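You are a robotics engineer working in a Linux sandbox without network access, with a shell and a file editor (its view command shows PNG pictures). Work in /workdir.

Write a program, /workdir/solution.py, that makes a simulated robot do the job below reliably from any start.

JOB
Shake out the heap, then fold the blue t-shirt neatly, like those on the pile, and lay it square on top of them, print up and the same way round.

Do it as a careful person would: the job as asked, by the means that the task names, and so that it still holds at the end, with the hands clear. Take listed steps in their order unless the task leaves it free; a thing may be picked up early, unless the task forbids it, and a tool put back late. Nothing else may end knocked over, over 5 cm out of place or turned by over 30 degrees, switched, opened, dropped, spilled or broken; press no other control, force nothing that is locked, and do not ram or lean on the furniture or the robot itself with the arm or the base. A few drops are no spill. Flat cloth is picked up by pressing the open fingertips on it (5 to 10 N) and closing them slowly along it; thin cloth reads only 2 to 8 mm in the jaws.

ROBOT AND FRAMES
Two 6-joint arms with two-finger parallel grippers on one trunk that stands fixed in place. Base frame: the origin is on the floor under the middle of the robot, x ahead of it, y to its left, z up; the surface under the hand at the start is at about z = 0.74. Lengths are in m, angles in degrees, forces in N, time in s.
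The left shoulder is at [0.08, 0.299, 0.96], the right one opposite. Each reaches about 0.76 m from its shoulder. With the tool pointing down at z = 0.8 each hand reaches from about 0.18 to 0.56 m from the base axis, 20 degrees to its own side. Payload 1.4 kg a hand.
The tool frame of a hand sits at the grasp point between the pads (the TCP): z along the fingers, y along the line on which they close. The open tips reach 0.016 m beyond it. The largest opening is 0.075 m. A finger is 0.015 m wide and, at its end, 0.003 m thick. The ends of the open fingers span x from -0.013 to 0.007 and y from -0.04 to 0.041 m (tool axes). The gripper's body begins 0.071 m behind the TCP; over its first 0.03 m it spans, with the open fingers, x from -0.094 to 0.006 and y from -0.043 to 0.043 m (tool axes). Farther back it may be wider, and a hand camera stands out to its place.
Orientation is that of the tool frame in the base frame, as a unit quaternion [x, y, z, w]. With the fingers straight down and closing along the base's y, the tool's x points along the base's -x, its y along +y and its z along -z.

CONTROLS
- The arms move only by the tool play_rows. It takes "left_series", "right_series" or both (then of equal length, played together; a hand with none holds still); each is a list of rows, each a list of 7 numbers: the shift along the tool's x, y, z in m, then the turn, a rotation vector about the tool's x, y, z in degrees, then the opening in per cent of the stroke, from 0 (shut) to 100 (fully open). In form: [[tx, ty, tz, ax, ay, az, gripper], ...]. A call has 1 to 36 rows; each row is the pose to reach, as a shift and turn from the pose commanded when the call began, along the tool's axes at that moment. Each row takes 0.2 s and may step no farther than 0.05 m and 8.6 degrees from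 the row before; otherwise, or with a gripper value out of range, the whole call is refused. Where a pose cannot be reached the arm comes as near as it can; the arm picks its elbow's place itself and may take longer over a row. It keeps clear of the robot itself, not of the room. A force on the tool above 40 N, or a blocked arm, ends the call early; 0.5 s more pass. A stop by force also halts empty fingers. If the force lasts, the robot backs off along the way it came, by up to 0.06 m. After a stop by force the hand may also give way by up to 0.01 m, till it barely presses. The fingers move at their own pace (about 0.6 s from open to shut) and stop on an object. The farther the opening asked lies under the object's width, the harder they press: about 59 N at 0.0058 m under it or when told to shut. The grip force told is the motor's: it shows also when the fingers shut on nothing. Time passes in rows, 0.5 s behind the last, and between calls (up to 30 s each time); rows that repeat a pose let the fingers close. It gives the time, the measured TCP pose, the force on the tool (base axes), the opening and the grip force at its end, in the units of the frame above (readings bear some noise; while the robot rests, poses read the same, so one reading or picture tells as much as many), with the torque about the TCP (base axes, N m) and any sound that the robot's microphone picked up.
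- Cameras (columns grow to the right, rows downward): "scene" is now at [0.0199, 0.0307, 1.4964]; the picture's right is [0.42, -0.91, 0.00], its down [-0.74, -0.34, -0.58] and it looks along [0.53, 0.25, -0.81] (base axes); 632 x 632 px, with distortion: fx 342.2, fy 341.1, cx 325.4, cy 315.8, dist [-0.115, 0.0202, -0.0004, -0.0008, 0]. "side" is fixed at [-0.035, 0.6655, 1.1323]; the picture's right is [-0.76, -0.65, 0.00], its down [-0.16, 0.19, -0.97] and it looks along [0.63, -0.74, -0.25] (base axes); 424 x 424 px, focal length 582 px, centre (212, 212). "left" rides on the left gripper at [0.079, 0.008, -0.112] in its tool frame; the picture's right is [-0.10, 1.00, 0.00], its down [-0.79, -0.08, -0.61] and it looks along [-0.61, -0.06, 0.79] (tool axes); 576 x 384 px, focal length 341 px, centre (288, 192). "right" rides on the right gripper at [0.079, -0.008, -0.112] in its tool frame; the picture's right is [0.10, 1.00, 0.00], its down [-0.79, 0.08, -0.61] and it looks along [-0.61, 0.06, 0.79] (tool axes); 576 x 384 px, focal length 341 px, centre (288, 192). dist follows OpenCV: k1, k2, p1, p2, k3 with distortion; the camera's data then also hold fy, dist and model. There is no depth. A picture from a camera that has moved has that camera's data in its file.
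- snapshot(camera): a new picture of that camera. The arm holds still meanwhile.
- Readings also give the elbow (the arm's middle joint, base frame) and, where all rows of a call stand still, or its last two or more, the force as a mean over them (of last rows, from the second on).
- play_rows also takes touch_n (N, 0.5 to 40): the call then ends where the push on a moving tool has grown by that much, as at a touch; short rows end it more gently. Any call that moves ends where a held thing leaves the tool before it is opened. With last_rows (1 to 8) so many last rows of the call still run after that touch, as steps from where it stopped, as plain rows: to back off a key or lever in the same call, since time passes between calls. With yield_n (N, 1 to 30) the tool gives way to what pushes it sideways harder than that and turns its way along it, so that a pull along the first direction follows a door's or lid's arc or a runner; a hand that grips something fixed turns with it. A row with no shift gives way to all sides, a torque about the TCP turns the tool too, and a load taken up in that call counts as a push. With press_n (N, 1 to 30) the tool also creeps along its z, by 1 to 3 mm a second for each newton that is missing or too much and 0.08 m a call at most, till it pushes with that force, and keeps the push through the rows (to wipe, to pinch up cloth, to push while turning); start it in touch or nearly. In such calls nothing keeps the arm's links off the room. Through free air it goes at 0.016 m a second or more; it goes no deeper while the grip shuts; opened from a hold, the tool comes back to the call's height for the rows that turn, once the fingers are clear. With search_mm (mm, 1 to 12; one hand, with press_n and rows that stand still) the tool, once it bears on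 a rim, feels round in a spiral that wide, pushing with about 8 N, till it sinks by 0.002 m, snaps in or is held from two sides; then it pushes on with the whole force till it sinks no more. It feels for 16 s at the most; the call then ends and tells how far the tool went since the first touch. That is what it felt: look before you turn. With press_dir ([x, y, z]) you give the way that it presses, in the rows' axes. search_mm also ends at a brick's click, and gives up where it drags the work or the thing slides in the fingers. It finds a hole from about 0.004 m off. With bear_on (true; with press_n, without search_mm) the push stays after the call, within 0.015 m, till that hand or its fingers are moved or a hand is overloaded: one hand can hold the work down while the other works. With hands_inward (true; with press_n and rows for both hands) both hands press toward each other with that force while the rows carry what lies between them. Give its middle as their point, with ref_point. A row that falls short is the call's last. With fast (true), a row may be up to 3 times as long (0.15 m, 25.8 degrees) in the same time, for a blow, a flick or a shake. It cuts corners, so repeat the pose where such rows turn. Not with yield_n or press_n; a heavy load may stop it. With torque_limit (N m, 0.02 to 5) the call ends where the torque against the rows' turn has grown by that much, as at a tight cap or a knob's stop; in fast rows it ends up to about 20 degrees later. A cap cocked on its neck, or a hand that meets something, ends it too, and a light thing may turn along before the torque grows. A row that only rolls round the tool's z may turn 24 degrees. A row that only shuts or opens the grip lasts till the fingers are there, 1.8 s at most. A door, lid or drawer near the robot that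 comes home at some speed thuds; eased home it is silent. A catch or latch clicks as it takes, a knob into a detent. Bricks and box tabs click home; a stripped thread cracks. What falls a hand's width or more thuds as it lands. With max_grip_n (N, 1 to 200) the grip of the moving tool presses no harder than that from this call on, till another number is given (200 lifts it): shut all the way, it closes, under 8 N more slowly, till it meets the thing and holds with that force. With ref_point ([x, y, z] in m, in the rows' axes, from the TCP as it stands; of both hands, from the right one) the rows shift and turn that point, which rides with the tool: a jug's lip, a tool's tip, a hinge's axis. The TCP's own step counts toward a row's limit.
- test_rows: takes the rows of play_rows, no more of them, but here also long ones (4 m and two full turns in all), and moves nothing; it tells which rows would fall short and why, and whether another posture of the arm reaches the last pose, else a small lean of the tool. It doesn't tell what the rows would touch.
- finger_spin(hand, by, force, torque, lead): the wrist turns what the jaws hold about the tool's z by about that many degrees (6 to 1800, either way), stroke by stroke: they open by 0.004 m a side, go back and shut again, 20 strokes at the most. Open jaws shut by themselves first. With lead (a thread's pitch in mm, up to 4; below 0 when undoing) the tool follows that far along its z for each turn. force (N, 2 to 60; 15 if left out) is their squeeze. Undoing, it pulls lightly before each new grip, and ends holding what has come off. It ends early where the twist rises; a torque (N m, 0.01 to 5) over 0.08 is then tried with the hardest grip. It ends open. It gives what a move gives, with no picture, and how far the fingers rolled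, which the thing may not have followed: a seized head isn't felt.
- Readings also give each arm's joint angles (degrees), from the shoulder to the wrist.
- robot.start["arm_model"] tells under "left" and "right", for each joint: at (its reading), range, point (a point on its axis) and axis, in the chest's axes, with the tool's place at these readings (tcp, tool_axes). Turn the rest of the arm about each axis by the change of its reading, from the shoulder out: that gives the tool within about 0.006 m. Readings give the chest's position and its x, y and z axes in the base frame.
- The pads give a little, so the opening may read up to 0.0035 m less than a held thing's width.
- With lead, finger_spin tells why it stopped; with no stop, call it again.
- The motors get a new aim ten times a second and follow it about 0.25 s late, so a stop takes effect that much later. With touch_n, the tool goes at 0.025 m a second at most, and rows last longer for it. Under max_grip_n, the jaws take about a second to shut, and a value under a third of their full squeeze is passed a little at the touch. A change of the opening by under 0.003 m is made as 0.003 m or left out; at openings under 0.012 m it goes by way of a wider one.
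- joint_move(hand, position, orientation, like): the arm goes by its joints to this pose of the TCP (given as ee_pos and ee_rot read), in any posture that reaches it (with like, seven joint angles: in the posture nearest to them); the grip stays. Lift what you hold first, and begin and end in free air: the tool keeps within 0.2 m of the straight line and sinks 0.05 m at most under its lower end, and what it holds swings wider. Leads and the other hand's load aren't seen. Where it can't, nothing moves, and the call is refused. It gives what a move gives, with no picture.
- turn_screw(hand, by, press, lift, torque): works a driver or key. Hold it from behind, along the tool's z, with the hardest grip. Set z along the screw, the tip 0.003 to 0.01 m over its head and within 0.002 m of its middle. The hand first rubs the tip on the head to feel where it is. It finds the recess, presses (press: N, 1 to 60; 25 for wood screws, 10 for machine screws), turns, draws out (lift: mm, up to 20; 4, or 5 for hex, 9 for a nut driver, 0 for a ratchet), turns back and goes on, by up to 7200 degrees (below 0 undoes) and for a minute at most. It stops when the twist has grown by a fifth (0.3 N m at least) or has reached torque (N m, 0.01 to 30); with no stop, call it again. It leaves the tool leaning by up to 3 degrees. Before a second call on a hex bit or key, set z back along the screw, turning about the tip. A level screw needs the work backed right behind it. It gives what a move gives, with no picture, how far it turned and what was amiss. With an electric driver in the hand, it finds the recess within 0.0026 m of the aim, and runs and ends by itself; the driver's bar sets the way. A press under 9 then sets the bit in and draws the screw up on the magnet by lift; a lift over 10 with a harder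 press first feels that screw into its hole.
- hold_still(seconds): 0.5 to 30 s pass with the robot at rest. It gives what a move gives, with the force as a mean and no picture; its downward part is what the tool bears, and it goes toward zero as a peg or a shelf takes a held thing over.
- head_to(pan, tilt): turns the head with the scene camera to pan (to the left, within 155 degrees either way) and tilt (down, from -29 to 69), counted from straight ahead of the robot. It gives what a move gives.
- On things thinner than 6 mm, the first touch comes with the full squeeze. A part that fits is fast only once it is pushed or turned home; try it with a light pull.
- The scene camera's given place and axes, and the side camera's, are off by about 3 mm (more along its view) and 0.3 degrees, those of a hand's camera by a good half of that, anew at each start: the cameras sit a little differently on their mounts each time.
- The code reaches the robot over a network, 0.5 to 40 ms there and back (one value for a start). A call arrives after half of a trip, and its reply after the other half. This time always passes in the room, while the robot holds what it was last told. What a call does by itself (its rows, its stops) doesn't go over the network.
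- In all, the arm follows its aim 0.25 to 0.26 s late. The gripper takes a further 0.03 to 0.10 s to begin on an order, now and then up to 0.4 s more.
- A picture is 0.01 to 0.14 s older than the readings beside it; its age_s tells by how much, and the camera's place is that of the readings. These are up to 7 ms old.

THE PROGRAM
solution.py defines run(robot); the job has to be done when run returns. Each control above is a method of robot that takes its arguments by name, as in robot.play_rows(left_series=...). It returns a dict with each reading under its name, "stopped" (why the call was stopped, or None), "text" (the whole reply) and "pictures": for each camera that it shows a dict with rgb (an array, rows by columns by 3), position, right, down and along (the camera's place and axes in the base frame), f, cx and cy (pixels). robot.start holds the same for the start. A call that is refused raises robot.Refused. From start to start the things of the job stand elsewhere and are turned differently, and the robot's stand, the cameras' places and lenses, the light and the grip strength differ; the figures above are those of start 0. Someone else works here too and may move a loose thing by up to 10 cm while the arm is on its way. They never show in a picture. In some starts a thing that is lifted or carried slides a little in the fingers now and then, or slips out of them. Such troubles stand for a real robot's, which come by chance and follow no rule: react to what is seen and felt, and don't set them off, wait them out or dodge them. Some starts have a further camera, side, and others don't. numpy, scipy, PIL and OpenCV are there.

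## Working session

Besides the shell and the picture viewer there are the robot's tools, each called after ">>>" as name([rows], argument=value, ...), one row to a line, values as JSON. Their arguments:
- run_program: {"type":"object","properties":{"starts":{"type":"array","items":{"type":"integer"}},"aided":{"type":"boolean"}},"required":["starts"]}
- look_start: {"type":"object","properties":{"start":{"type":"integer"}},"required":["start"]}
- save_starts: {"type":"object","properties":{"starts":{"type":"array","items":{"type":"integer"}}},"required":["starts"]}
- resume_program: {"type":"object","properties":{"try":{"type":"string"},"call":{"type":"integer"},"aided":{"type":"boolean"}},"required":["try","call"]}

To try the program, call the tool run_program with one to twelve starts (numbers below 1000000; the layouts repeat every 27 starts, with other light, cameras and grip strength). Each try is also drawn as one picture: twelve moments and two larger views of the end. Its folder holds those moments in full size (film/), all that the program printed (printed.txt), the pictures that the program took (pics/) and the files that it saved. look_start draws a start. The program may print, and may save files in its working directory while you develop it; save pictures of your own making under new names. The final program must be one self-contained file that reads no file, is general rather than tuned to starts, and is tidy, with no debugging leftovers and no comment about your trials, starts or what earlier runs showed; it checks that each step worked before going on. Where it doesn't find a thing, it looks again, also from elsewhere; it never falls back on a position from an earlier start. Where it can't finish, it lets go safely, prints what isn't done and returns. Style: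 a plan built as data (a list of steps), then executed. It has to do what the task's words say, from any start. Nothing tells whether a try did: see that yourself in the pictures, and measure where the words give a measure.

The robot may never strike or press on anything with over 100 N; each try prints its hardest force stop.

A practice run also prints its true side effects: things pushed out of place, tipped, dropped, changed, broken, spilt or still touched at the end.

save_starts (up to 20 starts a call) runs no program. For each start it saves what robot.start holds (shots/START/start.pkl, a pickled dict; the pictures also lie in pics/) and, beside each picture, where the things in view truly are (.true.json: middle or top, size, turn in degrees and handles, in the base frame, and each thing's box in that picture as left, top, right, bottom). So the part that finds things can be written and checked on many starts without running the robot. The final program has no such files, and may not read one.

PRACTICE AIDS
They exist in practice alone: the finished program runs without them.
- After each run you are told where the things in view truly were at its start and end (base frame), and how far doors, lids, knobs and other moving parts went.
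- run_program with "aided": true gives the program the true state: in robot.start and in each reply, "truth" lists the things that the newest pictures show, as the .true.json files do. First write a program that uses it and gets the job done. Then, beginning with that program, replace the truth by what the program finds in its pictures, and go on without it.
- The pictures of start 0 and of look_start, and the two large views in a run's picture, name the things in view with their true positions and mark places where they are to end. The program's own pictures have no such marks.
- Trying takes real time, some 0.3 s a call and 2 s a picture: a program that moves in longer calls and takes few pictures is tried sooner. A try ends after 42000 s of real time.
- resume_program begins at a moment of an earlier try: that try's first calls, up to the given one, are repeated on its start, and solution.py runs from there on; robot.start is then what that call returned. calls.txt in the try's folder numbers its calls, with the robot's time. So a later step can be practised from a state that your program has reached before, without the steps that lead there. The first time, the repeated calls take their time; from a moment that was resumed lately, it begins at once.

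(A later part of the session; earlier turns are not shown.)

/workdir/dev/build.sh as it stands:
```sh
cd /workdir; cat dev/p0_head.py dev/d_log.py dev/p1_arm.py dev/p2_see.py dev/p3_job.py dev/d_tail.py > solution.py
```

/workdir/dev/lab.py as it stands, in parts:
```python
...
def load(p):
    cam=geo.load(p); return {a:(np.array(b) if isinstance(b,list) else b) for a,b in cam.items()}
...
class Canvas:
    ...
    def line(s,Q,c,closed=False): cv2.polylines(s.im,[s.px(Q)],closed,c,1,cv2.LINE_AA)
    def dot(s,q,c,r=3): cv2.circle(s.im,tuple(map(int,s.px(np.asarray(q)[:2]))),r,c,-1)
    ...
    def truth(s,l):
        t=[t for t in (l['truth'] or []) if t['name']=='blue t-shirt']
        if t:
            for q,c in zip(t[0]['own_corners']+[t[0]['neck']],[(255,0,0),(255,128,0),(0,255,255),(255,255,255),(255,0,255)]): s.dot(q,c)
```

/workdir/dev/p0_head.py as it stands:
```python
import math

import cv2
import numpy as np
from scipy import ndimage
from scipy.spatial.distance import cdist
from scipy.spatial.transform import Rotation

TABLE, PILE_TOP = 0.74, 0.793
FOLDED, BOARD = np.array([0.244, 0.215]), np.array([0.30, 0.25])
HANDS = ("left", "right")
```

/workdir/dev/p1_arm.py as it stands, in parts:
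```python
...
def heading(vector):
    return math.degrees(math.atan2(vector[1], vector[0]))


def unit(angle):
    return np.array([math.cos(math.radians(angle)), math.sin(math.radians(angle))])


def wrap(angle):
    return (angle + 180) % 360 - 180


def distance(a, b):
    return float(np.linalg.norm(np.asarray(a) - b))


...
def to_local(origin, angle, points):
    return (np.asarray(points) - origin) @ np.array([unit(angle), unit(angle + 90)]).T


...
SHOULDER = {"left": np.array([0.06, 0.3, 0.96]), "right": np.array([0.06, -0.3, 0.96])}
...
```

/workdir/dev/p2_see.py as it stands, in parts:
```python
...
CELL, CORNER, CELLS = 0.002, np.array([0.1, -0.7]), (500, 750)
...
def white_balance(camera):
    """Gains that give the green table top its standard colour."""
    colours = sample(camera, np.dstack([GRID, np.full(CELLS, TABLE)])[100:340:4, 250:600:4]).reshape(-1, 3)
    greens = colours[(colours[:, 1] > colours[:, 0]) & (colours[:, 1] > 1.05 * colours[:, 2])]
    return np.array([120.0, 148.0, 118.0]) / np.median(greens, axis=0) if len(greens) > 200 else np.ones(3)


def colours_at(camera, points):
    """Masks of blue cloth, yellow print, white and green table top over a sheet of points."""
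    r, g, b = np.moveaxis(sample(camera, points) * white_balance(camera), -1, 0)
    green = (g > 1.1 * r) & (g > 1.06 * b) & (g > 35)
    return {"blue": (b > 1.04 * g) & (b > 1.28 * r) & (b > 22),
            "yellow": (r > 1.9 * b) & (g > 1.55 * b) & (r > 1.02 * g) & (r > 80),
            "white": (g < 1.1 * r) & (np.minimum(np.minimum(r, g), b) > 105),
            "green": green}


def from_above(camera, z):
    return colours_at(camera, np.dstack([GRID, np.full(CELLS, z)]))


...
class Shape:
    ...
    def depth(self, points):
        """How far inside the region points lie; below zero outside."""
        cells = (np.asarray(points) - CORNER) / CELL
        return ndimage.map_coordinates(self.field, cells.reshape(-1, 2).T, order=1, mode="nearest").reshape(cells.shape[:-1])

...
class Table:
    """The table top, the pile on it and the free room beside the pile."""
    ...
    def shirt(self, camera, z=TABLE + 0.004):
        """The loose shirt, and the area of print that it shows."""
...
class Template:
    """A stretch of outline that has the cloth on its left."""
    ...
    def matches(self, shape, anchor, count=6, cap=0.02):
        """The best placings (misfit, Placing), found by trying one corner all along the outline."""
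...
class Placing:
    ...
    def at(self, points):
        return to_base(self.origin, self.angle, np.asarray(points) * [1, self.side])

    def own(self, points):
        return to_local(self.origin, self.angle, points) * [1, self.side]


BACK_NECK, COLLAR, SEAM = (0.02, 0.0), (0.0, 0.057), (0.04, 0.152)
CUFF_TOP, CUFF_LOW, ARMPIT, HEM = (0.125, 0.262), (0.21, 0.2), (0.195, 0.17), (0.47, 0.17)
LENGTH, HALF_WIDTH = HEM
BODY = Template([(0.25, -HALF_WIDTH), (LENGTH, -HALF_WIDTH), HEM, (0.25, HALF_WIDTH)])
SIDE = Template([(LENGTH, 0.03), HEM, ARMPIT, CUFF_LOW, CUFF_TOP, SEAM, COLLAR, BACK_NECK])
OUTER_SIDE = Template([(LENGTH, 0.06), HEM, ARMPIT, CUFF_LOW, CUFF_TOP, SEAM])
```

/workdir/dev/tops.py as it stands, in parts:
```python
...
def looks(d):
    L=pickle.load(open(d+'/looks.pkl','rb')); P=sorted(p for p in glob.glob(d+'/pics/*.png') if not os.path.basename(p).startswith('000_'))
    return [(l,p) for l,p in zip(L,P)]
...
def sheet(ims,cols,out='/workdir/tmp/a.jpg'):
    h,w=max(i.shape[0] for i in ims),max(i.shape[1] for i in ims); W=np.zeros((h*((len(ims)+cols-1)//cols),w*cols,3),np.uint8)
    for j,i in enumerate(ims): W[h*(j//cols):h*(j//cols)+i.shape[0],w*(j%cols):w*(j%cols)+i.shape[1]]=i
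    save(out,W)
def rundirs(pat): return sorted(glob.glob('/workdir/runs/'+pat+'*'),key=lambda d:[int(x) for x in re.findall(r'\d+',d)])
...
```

View /workdir/tmp/b.jpg

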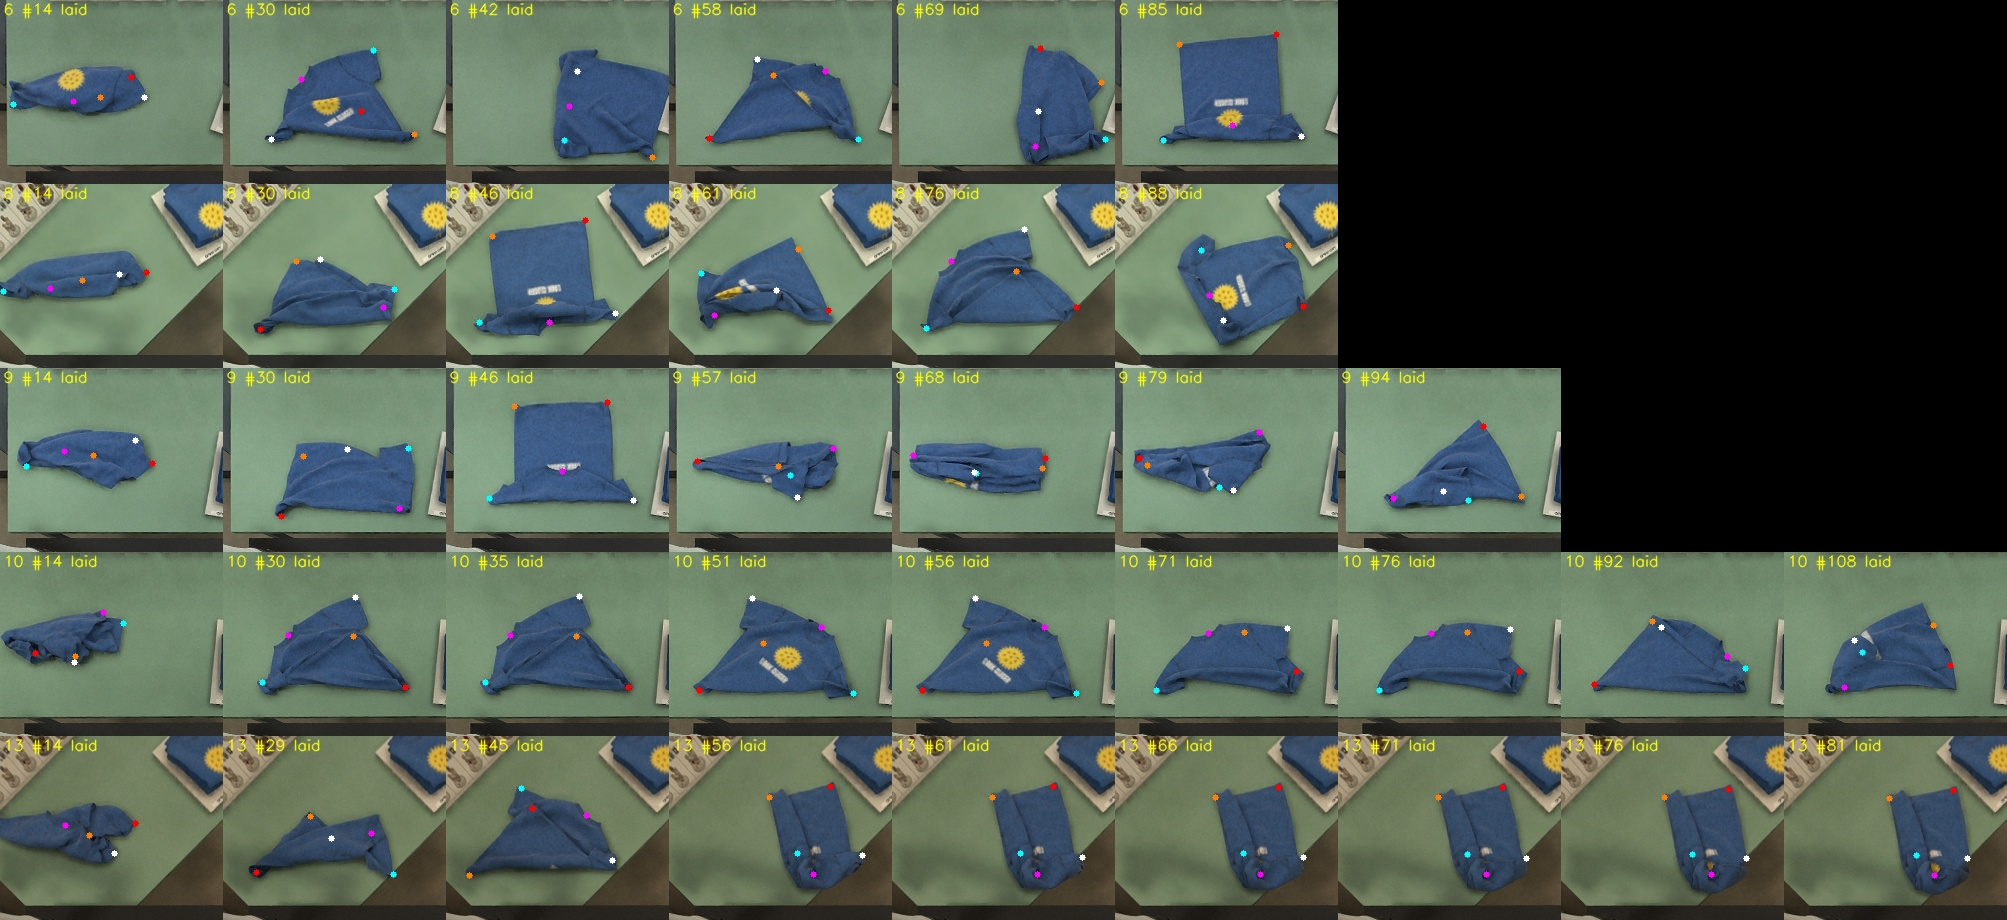

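View /workdir/tmp/a.jpg

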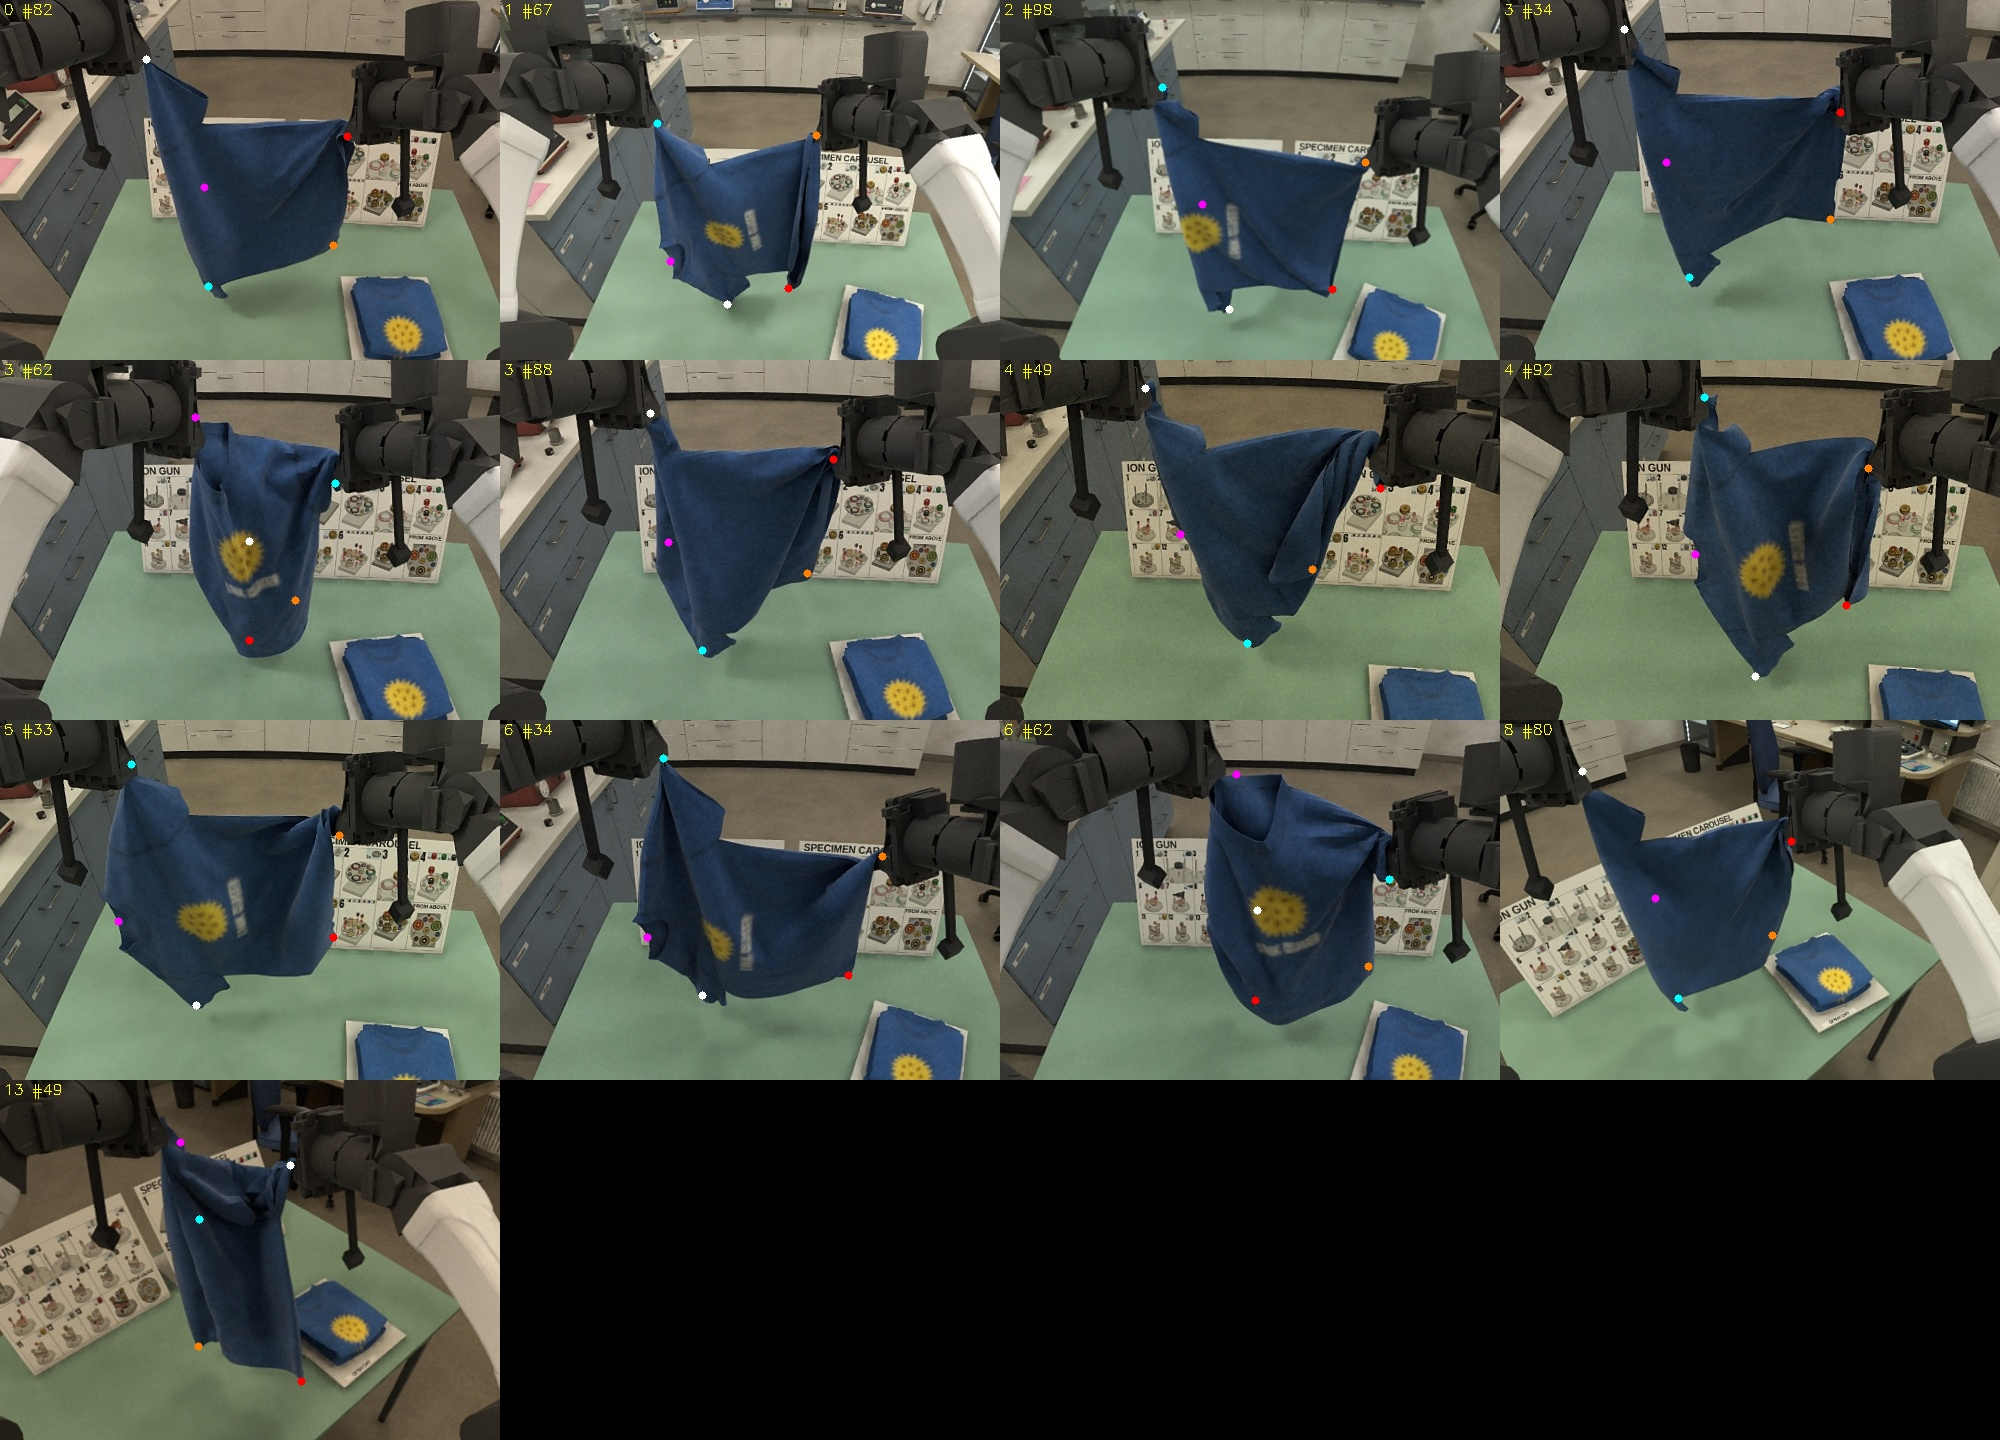

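```bash
cd /workdir; cat > tmp/tables.py <<'EOF'
exec(open('/workdir/dev/lab.py').read())
T={}
for d in rundirs('009'):
    T[int(d.split('start')[-1])%27]=Table(load(d+'/pics/005_scene.png'))
for d in rundirs('010'):
    s=int(d.split('start')[-1])
    try: T[s]=Table(load(looks(d)[0][1]))
    except Trouble as e: print(s,e)
EOF
python3 - <<'EOF'
exec(open('/workdir/tmp/tables.py').read())
def best(table,angles,on,reach):
    x,y,angle=(a.ravel() for a in np.meshgrid(np.arange(0.22,0.6,0.008),np.arange(-0.1,0.6,0.008),angles))
    c,s=np.cos(np.radians(angle)),np.sin(np.radians(angle))
    P=lambda p:np.stack([x+p[0]*c-p[1]*s,y+p[0]*s+p[1]*c],-1)
    m=[table.free.depth(P(p)) for p in on]+[r-np.linalg.norm(P(p)-SHOULDER[h][:2],axis=1) for h,p,r in reach]
    m=np.array(m); k=np.argmin(np.exp(-m.clip(-.3)/0.01).sum(0)); return x[k],y[k],angle[k],(m[:,k]*100).round().astype(int)
for s,t in sorted(T.items()):
    print(s,np.round(t.pile[0],2),round(t.pile[1]),'%.2f %.2f %d'%(r:=best(t,np.arange(-110,-20,2.),[(0.04,-0.152),(0.14,-0.22),(0.47,-0.17),(0.47,0),HEM,CUFF_TOP,CUFF_LOW],
      [('left',(0.14,0.2),.66),('right',(0.455,0.155),.66),('left',(0.455,0.093),.66),('right',(0.045,-0.14),.69),('left',(0.42,0.14),.72),('right',(0.02,-0.093),.70)]))[:3],r[3])
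EOF
grep -B7 "holds no cloth" runs/010_start{0,10,13,9}/log.txt | grep -E "grips|w=0\.[0-6]" | cut -c6-260 | head -30
```

```text
7 the pile is not in sight
0 [ 0.49 -0.31] 5 0.48 0.33 -92 [ 8  0  4  4  3 11 18  3  7  0  3  4  0]
1 [ 0.44 -0.31] -14 0.46 0.32 -94 [10  2  5  3  6  9 16  6 11  3  5  7  2]
2 [ 0.43 -0.32] -23 0.45 0.32 -92 [ 9  2  6  3  9  9 16  6 10  2  5  7  2]
3 [ 0.48 -0.27] 11 0.48 0.33 -92 [ 7  0  4  1  2 11 17  4  8  1  4  5  1]
4 [ 0.39 -0.33] 0 0.47 0.31 -96 [10  3  4  4  6  9 16  5 13  2  5  6  2]
5 [ 0.4  -0.29] 0 0.44 0.34 -90 [ 9  2  3  3  8 10 16  7  9  3  5  7  2]
6 [ 0.44 -0.33] -19 0.45 0.32 -92 [ 9  2  6  4  9  9 16  6 10  2  5  7  2]
8 [ 0.7  -0.13] 34 0.36 0.42 -72 [ 4  1 -2  7  2  7 17 13 -1  6  3 11 -1]
9 [ 0.41 -0.29] -8 0.42 0.36 -82 [ 7  1  2  7 13 11 16  8  4  2  5  7  1]
10 [ 0.4 -0.3] -3 0.45 0.33 -92 [ 9  2  3  3  6  9 16  6 10  3  5  7  2]
11 [ 0.44 -0.29] 9 0.43 0.35 -86 [ 8  2  5  3  7 10 15  8  7  3  5  7  2]
13 [ 0.73 -0.14] 45 0.36 0.42 -72 [ 4  1 -2 10  3  7 17 12 -2  6  3 11 -1]
15 [ 0.74 -0.14] 58 0.36 0.43 -72 [ 3  0 -2 13  3  7 16 13 -2  7  2 12 -1]
16 [ 0.5  -0.26] 26 0.47 0.34 -90 [ 6 -1  4  0  3 12 18  4  7  1  4  5  0]
18 [ 0.39 -0.29] 1 0.44 0.34 -90 [ 9  2  3  3  8  9 15  7  9  3  5  7  2]
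23 [ 0.72 -0.09] 35 0.36 0.43 -72 [ 4  0 -2  5  0  7 16 13 -2  7  2 12 -1]
25 [ 0.71 -0.13] 52 0.36 0.43 -72 [ 4  1 -2 10  1  8 17 13 -2  7  2 12 -1]
010_start0/log.txt-  grips {'left': array([0.644, 0.08 ]), 'right': array([ 0.331, -0.067])} {'left': array([  0.644,   0.08 ,   0.734, -20.663,  35.   ]), 'right': array([ 0.331, -0.067,  0.745, 40.675,  8.   ])} 0.126
010_start0/log.txt-      r [ 0.331 -0.067  0.745] y41 t8 err=[ 2  5 15] F=[1 1 9] w=0.0
010_start0/log.txt-  grips {'right': array([0.567, 0.047])} {'right': array([ 0.567,  0.047,  0.734, 34.417, 32.   ])} 0.374
010_start0/log.txt-      r [0.567 0.047 0.734] y34 t32 err=[12 10 37] F=[-9 -6  6] w=0.0
010_start10/log.txt-  grips {'left': array([0.627, 0.128])} {'left': array([  0.627,   0.128,   0.735, -16.86 ,  26.   ])} 0.496
010_start10/log.txt-  grips {'left': array([0.627, 0.128])} {'left': array([  0.627,   0.128,   0.735, -16.86 ,  26.   ])} 0.496
010_start10/log.txt-      l [0.627 0.128 0.735] y-17 t26 err=[ 6 -4 21] F=[-13   3   5] w=0.0
010_start10/log.txt-  grips {'left': array([0.617, 0.308])} {'left': array([ 0.617,  0.308,  0.737,  0.799, 17.   ])} 0.576
010_start10/log.txt-  grips {'left': array([0.617, 0.308])} {'left': array([ 0.617,  0.308,  0.737,  0.799, 17.   ])} 0.576
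010_start10/log.txt-      l [0.617 0.308 0.737] y1 t17 err=[15 -1 21] F=[-13   0   3] w=0.0
010_start10/log.txt-  grips {'left': array([ 0.514, -0.01 ])} {'left': array([  0.514,  -0.01 ,   0.738, -34.364,  17.   ])} 0.412
010_start10/log.txt-  grips {'left': array([ 0.514, -0.01 ])} {'left': array([  0.514,  -0.01 ,   0.738, -34.364,  17.   ])} 0.412
010_start10/log.txt-      l [ 0.514 -0.01   0.738] y-34 t17 err=[ 2 -6 16] F=[-6  4  2] w=0.0
010_start10/log.txt-  grips {'left': array([0.601, 0.112])} {'left': array([  0.601,   0.112,   0.736, -19.166,  23.   ])} 0.48
010_start10/log.txt-  grips {'left': array([0.601, 0.112])} {'left': array([  0.601,   0.112,   0.736, -19.166,  23.   ])} 0.48
010_start10/log.txt-      l [0.601 0.112 0.736] y-19 t23 err=[ 6  0 17] F=[-8  2  4] w=0.0
010_start13/log.txt-  grips {'left': array([ 0.361, -0.085])} {'left': array([  0.361,  -0.085,   0.741, -52.002,   8.   ])} 0.035
010_start13/log.txt-  grips {'left': array([ 0.361, -0.085])} {'left': array([  0.361,  -0.085,   0.741, -52.002,   8.   ])} 0.035
010_start13/log.txt-      l [ 0.361 -0.085  0.741] y-52 t8 err=[ 3 -4 13] F=[ 2 -2  2] w=0.0
010_start13/log.txt-  grips {'left': array([ 0.344, -0.072])} {'left': array([  0.344,  -0.072,   0.742, -52.64 ,   8.   ])} 0.035
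010_start13/log.txt-  grips {'left': array([ 0.344, -0.072])} {'left': array([  0.344,  -0.072,   0.742, -52.64 ,   8.   ])} 0.035
010_start13/log.txt-      l [ 0.344 -0.072  0.742] y-53 t8 err=[ 2 -6 12] F=[-2  0  4] w=0.0
010_start13/log.txt-  grips {'left': array([ 0.338, -0.061])} {'left': array([  0.338,  -0.061,   0.742, -52.442,   8.   ])} 0.035
010_start13/log.txt-  grips {'left': array([ 0.338, -0.061])} {'left': array([  0.338,  -0.061,   0.742, -52.442,   8.   ])} 0.035
010_start13/log.txt-      l [ 0.338 -0.061  0.742] y-52 t8 err=[ 1 -5  9] F=[ 1 -2  2] w=0.0
010_start13/log.txt-  grips {'left': array([ 0.341, -0.061])} {'left': array([  0.341,  -0.061,   0.742, -52.139,   8.   ])} 0.035
010_start13/log.txt-  grips {'left': array([ 0.341, -0.061])} {'left': array([  0.341,  -0.061,   0.742, -52.139,   8.   ])} 0.035
010_start13/log.txt-      l [ 0.341 -0.061  0.742] y-52 t8 err=[ 2 -4 11] F=[-1  0  2] w=0.0
010_start13/log.txt-  grips {'left': array([ 0.326, -0.052])} {'left': array([  0.326,  -0.052,   0.743, -52.883,   8.   ])} 0.035
010_start13/log.txt-  grips {'left': array([ 0.326, -0.052])} {'left': array([  0.326,  -0.052,   0.743, -52.883,   8.   ])} 0.035
```

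```bash
cd /workdir; python3 - <<'EOF'
exec(open('/workdir/dev/lab.py').read())
for d in rundirs('010'):
    M=pickle.load(open(d+'/moves.pkl','rb')); out={'left':[],'right':[]}
    for m in M:
        r=m['rows']
        for h in r[0]:
            if len(r)>2 and r[-1][h][5]==0 and r[0][h][5]>10:
                p=r[-1][h]; q=np.array(m['r'][h+'_ee_pos']); F=m['r'][h+'_wrist_force']
                out[h].append('%d/%d/%d/%.1f'%(100*distance(p[:2],SHOULDER[h][:2]),1000*(q[2]-0.74),F[2],m['r'][h+'_gripper_width']*1000))
    for h in out: print(d.split('start')[-1],h[0],' '.join(out[h]))
EOF
python3 - <<'EOF'
exec(open('/workdir/dev/lab.py').read())
L=looks('/workdir/runs/010_start7'); cam=load(L[0][1])
c=from_above(cam,PILE_TOP-0.021); im=np.zeros(CELLS+(3,),np.uint8); im[c['green']]=(0,120,0); im[c['white']]=255; im[c['blue']]=(0,0,255); im[c['yellow']]=(255,255,0)
print(white_balance(cam)); sheet([cam['rgb'],im[::-1,::-1].copy()],2)
EOF
```

```text
0 l 37/17/6/3.5 48/16/8/2.4 62/15/2/1.8 45/17/6/2.0 55/17/4/2.6 50/18/3/3.3 58/15/3/1.5 52/18/6/1.8 58/17/3/2.2
0 r 55/25/7/1.8 35/20/9/0.0 61/30/6/0.0 55/27/6/1.1 48/20/5/2.2 34/20/8/2.2 54/24/5/2.6 46/21/5/2.6
1 l 31/22/13/5.1 45/22/6/5.8 37/18/7/3.2 49/19/6/2.6 61/30/5/1.9 55/26/5/2.2 49/20/6/2.6
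1 r 57/17/5/2.2 49/22/5/3.5 48/21/5/7.7 36/21/6/2.6 51/21/5/4.8 47/19/6/3.5
2 l 31/20/11/5.5 43/23/6/5.7 50/20/5/3.1 53/17/4/2.1 65/16/4/2.6 56/19/4/2.6 45/19/4/3.9
2 r 63/30/5/2.1 51/24/5/2.6 48/22/7/3.1 44/22/7/1.8 47/22/7/3.9 65/28/6/2.1
3 l 36/21/8/2.9 49/20/6/2.1 55/20/6/3.0 52/27/9/4.2 53/20/6/2.7 51/25/7/3.0 55/21/4/4.6 52/24/7/6.7
3 r 46/21/4/2.7 34/18/6/3.2 54/22/4/2.7 36/19/7/2.7 48/20/6/2.5 34/17/6/2.7 50/20/7/1.9
4 l 32/17/9/4.8 37/18/9/3.9 50/19/6/2.4 58/28/5/3.0 52/23/9/4.5 53/22/5/2.1 58/28/6/3.9 62/34/6/4.2
4 r 61/17/4/6.3 51/23/6/2.4 33/16/8/4.2 49/18/5/2.4 50/20/6/4.2 33/19/10/6.6
5 l 32/18/8/4.7 50/19/6/4.3 59/22/4/2.8 60/24/4/4.7 57/20/5/1.9 59/22/4/2.5 20/17/13/2.8
5 r 49/19/7/3.4 34/18/9/3.4 45/19/4/4.0 46/21/6/2.2 53/23/7/4.0 59/21/5/2.2
6 l 32/16/8/4.3 45/17/4/2.3 59/14/2/1.7 66/13/3/2.6 54/17/2/1.3 50/22/5/2.3 65/12/5/1.3
6 r 57/23/4/2.0 33/20/8/2.6 43/20/5/4.0 34/19/8/3.6 54/22/4/3.0 43/22/6/1.7
7 l 
7 r 
8 l 28/17/12/4.7 46/18/6/3.1 46/19/7/3.6 21/16/13/3.4 45/17/5/2.6 58/21/4/3.4 48/22/6/6.2
8 r 61/23/4/3.1 57/21/5/2.9 64/22/5/2.1 51/22/6/2.9 39/18/5/2.3 58/23/5/3.9
9 l 31/18/12/6.9 45/18/7/3.3 57/21/5/1.8 65/22/5/1.5 48/18/7/4.2 46/21/5/2.7 51/19/4/2.7 57/20/5/1.8
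9 r 58/32/5/1.8 44/21/7/1.8 50/22/7/0.0 54/24/6/0.0 57/32/7/0.0 50/22/7/1.8 41/21/6/1.2
10 l 31/16/7/3.5 47/14/4/2.8 59/15/4/0.0 43/15/3/2.1 55/18/3/0.0 42/16/5/2.4 54/14/2/0.0 46/17/4/1.8 48/14/4/2.4 57/13/3/0.0
10 r 54/23/4/2.4 49/21/4/3.2 52/23/8/2.8 48/22/8/3.2 53/24/5/1.8
13 l 28/17/13/3.1 45/18/7/2.6 45/17/4/1.9 51/19/3/3.1 48/14/1/0.0 46/14/3/0.0 45/11/1/0.0 45/13/2/0.0 44/15/2/0.0 47/22/5/2.6 39/20/5/2.9
13 r 53/22/4/2.9 59/25/6/2.4 42/21/6/1.9 66/30/5/1.4 56/24/5/1.7
[0.694 0.795 0.804]
```

View /workdir/tmp/a.jpg

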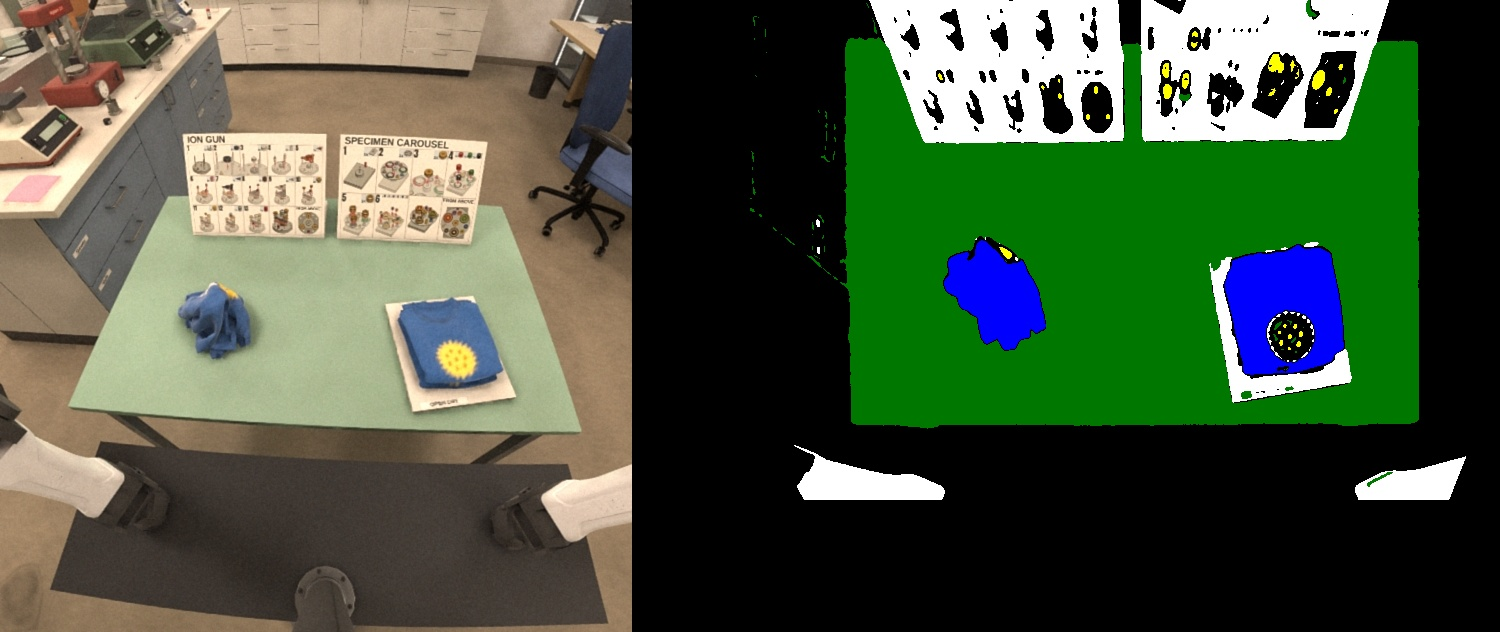

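```bash
cd /workdir; python3 - <<'EOF'
exec(open('/workdir/dev/lab.py').read())
ims=[]
for s in (0,9,10):
    d=f'/workdir/runs/010_start{s}'; M=pickle.load(open(d+'/moves.pkl','rb')); L=looks(d)
    for m in M:
        r=m['rows']
        for h in r[0]:
            if len(r)>2 and r[-1][h][5]==0 and r[0][h][5]>10 and m['r'][h+'_gripper_width']<0.0014:
                l,p=[x for x in L if x[0]['n']<m['n']][-1]; q=np.array(m['r'][h+'_ee_pos']); P=r[-1][h]
                c=Canvas(load(p),xr=(P[0]-0.1,P[0]+0.1),yr=(P[1]-0.1,P[1]+0.1),res=0.0008,text=f"{s} #{m['n']} {h} w={m['r'][h+'_gripper_width']*1000:.1f}")
                c.dot(P,(255,0,0)); c.line([q[:2]+0.019*unit(P[3]+90),q[:2]-0.019*unit(P[3]+90)],(255,255,255)); ims.append(c.im)
sheet(ims,6)
EOF
```

```text
(no output)
```

View /workdir/tmp/a.jpg

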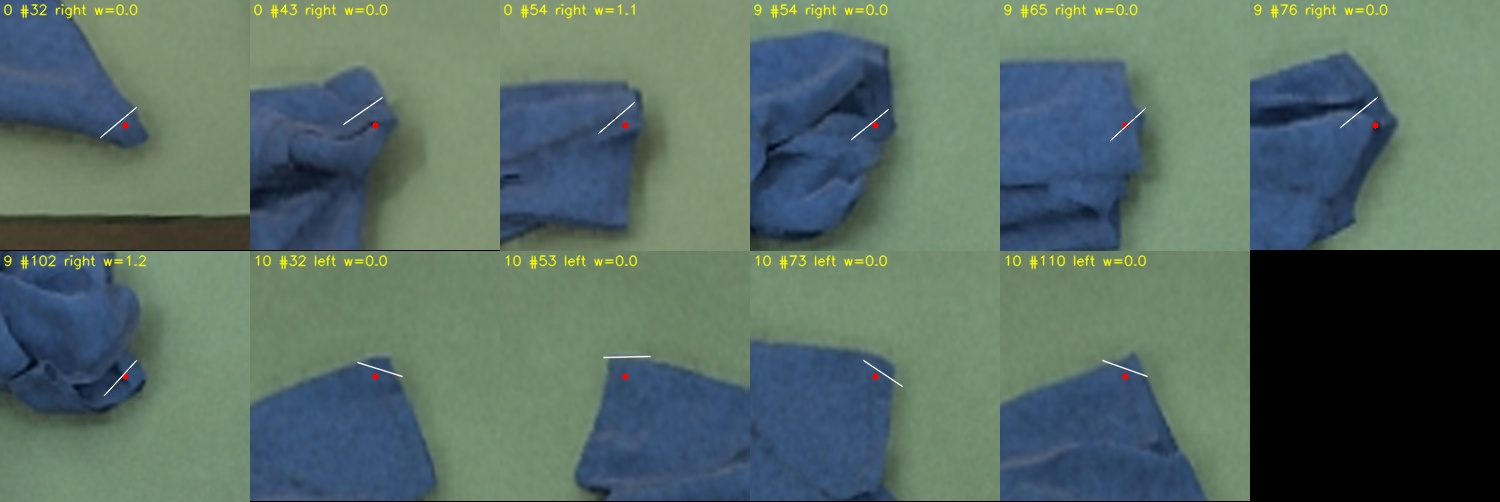

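```bash
cd /workdir; python3 - <<'EOF'
p='dev/p2_see.py'; s=open(p).read()
s=s.replace('''"yellow": (r > 1.9 * b) & (g > 1.55 * b) & (r > 1.02 * g) & (r > 80),''','''"yellow": (r > 1.5 * b) & (g > 1.45 * b) & (r > 0.82 * g) & (r > 80),''')
s=s.replace('''OUTER_SIDE = Template([(LENGTH, 0.06), HEM, ARMPIT, CUFF_LOW, CUFF_TOP, SEAM])
''','''TOP = Template([CUFF_LOW, CUFF_TOP, SEAM, COLLAR, BACK_NECK, (0.0, -0.057), (0.03, -0.13)])
''')
open(p,'w').write(s)
EOF
cat > tmp/top.py <<'EOF'
exec(open('/workdir/dev/lab.py').read())
E={'left':[],'right':[]}
for d in rundirs('010'):
    for m in pickle.load(open(d+'/moves.pkl','rb')):
        r=m['rows']
        for h in r[0]:
            if len(r)>2 and r[-1][h][5]==0 and r[0][h][5]>10:
                p=r[-1][h]; e=np.array(m['r'][h+'_ee_pos'])-p[:3]; a=p[:2]-SHOULDER[h][:2]
                E[h].append([np.linalg.norm(a),*to_local(0,heading(a),e[:2])*1000,e[2]*1000])
for h in E:
    e=np.array(E[h])
    for lo in np.arange(0.25,0.68,0.07):
        k=(e[:,0]>=lo)&(e[:,0]<lo+0.07)
        if k.sum(): print(h,'%.2f'%lo,k.sum(),e[k,1:].mean(0).round(1),e[k,1:].std(0).round(1))
ims=[]
for d in rundirs('010'):
    L=looks(d); T=Table(load(L[0][1]))
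    for l,p in L:
        if l['tag']!='laid': continue
        cam=load(p); sh=T.shirt(cam)
        if sh.area<0.085: continue
        t=[t for t in l['truth'] if t['name']=='blue t-shirt'][0]
        m,pl=TOP.matches(sh,1)[0]; err=distance(pl.at(BACK_NECK),t['neck'][:2])
        sun=pl.own(sh.sun) if len(sh.sun) else np.zeros((0,2))
        print(d.split('start')[-1],l['n'],'A %.3f m %.4f err %.3f ang %d side %d'%(sh.area,m,err,wrap(pl.angle),pl.side),len(sun),sun.mean(0).round(2) if len(sun) else '',len(sh.letters),'body %.4f'%BODY.matches(sh,2)[0][0])
EOF
python3 tmp/top.py
```

```text
left 0.25 6 [ 2.8  2.1 13.8] [2.  1.7 2.2]
left 0.32 7 [ 4.4  0.5 13.3] [2.4 2.5 1.3]
left 0.39 15 [ 5.7 -0.1 14.9] [1.7 2.3 3. ]
left 0.46 27 [ 4.5  0.6 19.6] [1.9 3.1 3.9]
left 0.53 24 [ 9.5  0.5 23.3] [3.6 2.1 4.2]
left 0.60 8 [12.   1.3 28.4] [4.9 1.1 7.2]
right 0.32 11 [ 5.4  3.2 14.1] [1.2 1.8 1.3]
right 0.39 8 [ 4.7  3.1 17.6] [2.  2.8 1.9]
right 0.46 23 [ 6.4  3.1 21.3] [1.6 2.1 1.8]
right 0.53 19 [ 9.9  1.8 27.4] [3.4 2.  3.6]
right 0.60 7 [14.6  0.5 33. ] [3.3 1.1 5.2]
0 30 A 0.111 m 0.0033 err 0.016 ang -133 side 1 961 [ 0.15 -0.01] 794 body 0.0095
0 35 A 0.111 m 0.0032 err 0.016 ang -134 side 1 972 [ 0.15 -0.01] 782 body 0.0095
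0 62 A 0.111 m 0.0064 err 0.013 ang -69 side 1 0  24 body 0.0108
0 78 A 0.114 m 0.0034 err 0.019 ang -140 side 1 0  0 body 0.0089
0 90 A 0.162 m 0.0057 err 0.093 ang -66 side 1 1313 [0.18 0.05] 808 body 0.0038
0 106 A 0.117 m 0.0040 err 0.020 ang 139 side -1 1216 [0.17 0.02] 898 body 0.0090
1 45 A 0.102 m 0.0064 err 0.258 ang -134 side -1 0  0 body 0.0082
1 61 A 0.115 m 0.0023 err 0.013 ang -138 side 1 664 [0.14 0.01] 166 body 0.0096
1 75 A 0.137 m 0.0076 err 0.278 ang -172 side 1 0  0 body 0.0082
2 46 A 0.109 m 0.0077 err 0.267 ang 0 side -1 975 [0.14 0.05] 131 body 0.0075
2 61 A 0.128 m 0.0071 err 0.129 ang 60 side -1 0  0 body 0.0028
2 77 A 0.113 m 0.0083 err 0.089 ang 58 side -1 0  0 body 0.0071
2 92 A 0.134 m 0.0058 err 0.147 ang 58 side -1 0  0 body 0.0039
3 30 A 0.093 m 0.0026 err 0.017 ang -135 side 1 0  0 body 0.0096
3 42 A 0.126 m 0.0067 err 0.311 ang 32 side 1 1318 [0.2  0.12] 742 body 0.0092
3 58 A 0.099 m 0.0063 err 0.005 ang 139 side 1 450 [0.16 0.01] 66 body 0.0084
3 69 A 0.100 m 0.0042 err 0.094 ang -65 side 1 0  0 body 0.0072
3 84 A 0.102 m 0.0041 err 0.015 ang -143 side 1 0  0 body 0.0098
3 96 A 0.100 m 0.0073 err 0.145 ang -7 side -1 0  429 body 0.0064
4 45 A 0.114 m 0.0025 err 0.015 ang -141 side 1 0  0 body 0.0089
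4 56 A 0.111 m 0.0037 err 0.022 ang -96 side 1 1134 [ 0.17 -0.  ] 641 body 0.0057
4 72 A 0.111 m 0.0050 err 0.012 ang 144 side 1 1453 [ 0.16 -0.02] 705 body 0.0086
4 88 A 0.106 m 0.0028 err 0.014 ang -149 side 1 1544 [ 0.17 -0.01] 755 body 0.0082
4 99 A 0.121 m 0.0040 err 0.020 ang -94 side 1 0  0 body 0.0102
5 29 A 0.093 m 0.0043 err 0.016 ang -129 side 1 1195 [ 0.11 -0.  ] 127 body 0.0101
5 41 A 0.131 m 0.0061 err 0.104 ang -106 side -1 0  0 body 0.0088
5 57 A 0.118 m 0.0064 err 0.014 ang 137 side -1 1284 [0.16 0.01] 359 body 0.0092
5 73 A 0.105 m 0.0035 err 0.014 ang -153 side 1 1365 [ 0.17 -0.01] 723 body 0.0084
6 30 A 0.101 m 0.0024 err 0.012 ang -133 side 1 1026 [ 0.14 -0.01] 680 body 0.0077
6 42 A 0.129 m 0.0073 err 0.070 ang -88 side 1 0  0 body 0.0067
6 58 A 0.102 m 0.0065 err 0.042 ang 139 side -1 196 [0.11 0.03] 84 body 0.0094
6 69 A 0.099 m 0.0066 err 0.323 ang 130 side -1 0  0 body 0.0083
6 85 A 0.137 m 0.0076 err 0.121 ang -53 side 1 926 [ 0.11 -0.06] 845 body 0.0037
8 46 A 0.139 m 0.0076 err 0.132 ang 62 side -1 230 [ 0.11 -0.06] 828 body 0.0041
8 61 A 0.090 m 0.0085 err 0.358 ang 88 side -1 579 [0.33 0.05] 325 body 0.0060
8 76 A 0.123 m 0.0031 err 0.014 ang -133 side 1 0  0 body 0.0096
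8 88 A 0.127 m 0.0082 err 0.267 ang 53 side 1 1335 [0.2 0.1] 762 body 0.0067
9 30 A 0.104 m 0.0077 err 0.046 ang 58 side -1 0  0 body 0.0065
9 46 A 0.135 m 0.0076 err 0.127 ang 61 side -1 0  477 body 0.0037
10 30 A 0.105 m 0.0052 err 0.010 ang -129 side 1 0  0 body 0.0094
10 35 A 0.107 m 0.0045 err 0.011 ang -128 side 1 0  0 body 0.0094
10 51 A 0.121 m 0.0056 err 0.043 ang 144 side 1 1373 [0.16 0.  ] 932 body 0.0085
10 56 A 0.121 m 0.0056 err 0.043 ang 144 side 1 1374 [0.16 0.  ] 935 body 0.0086
10 71 A 0.093 m 0.0037 err 0.010 ang -155 side 1 0  0 body 0.0085
10 76 A 0.093 m 0.0035 err 0.008 ang -155 side 1 0  0 body 0.0086
10 92 A 0.098 m 0.0064 err 0.021 ang 130 side -1 0  0 body 0.0090
10 108 A 0.098 m 0.0067 err 0.254 ang -152 side -1 0  189 body 0.0069
13 45 A 0.098 m 0.0058 err 0.019 ang 134 side -1 0  0 body 0.0084
13 56 A 0.087 m 0.0057 err 0.107 ang 73 side -1 0  166 body 0.0060
13 61 A 0.087 m 0.0058 err 0.105 ang 73 side -1 0  172 body 0.0057
13 66 A 0.087 m 0.0060 err 0.101 ang 72 side -1 0  178 body 0.0057
13 71 A 0.086 m 0.0063 err 0.095 ang 72 side -1 0  187 body 0.0057
13 76 A 0.085 m 0.0058 err 0.092 ang 71 side -1 89 [ 0.1  -0.04] 194 body 0.0063
```

```bash
cd /workdir; python3 - <<'EOF'
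exec(open('/workdir/dev/lab.py').read())
ims=[]
for s,n in [(0,106),(2,46),(3,58),(4,72),(5,57),(6,58),(10,51),(13,45),(0,30),(6,30),(5,29),(4,88)]:
    L=looks(f'/workdir/runs/010_start{s}'); T=Table(load(L[0][1])); l,p=[x for x in L if x[0]['n']==n][0]; cam=load(p); sh=T.shirt(cam)
    m,pl=TOP.matches(sh,1)[0]; c=Canvas(cam,xr=(0.22,0.72),yr=(-0.16,0.5),res=0.0014,text=f'{s} #{n} {m:.4f}'); c.line(pl.at(TOP.corners),(255,0,0)); c.truth(l); ims.append(c.im)
sheet(ims,4)
EOF
```

```text
(no output)
```

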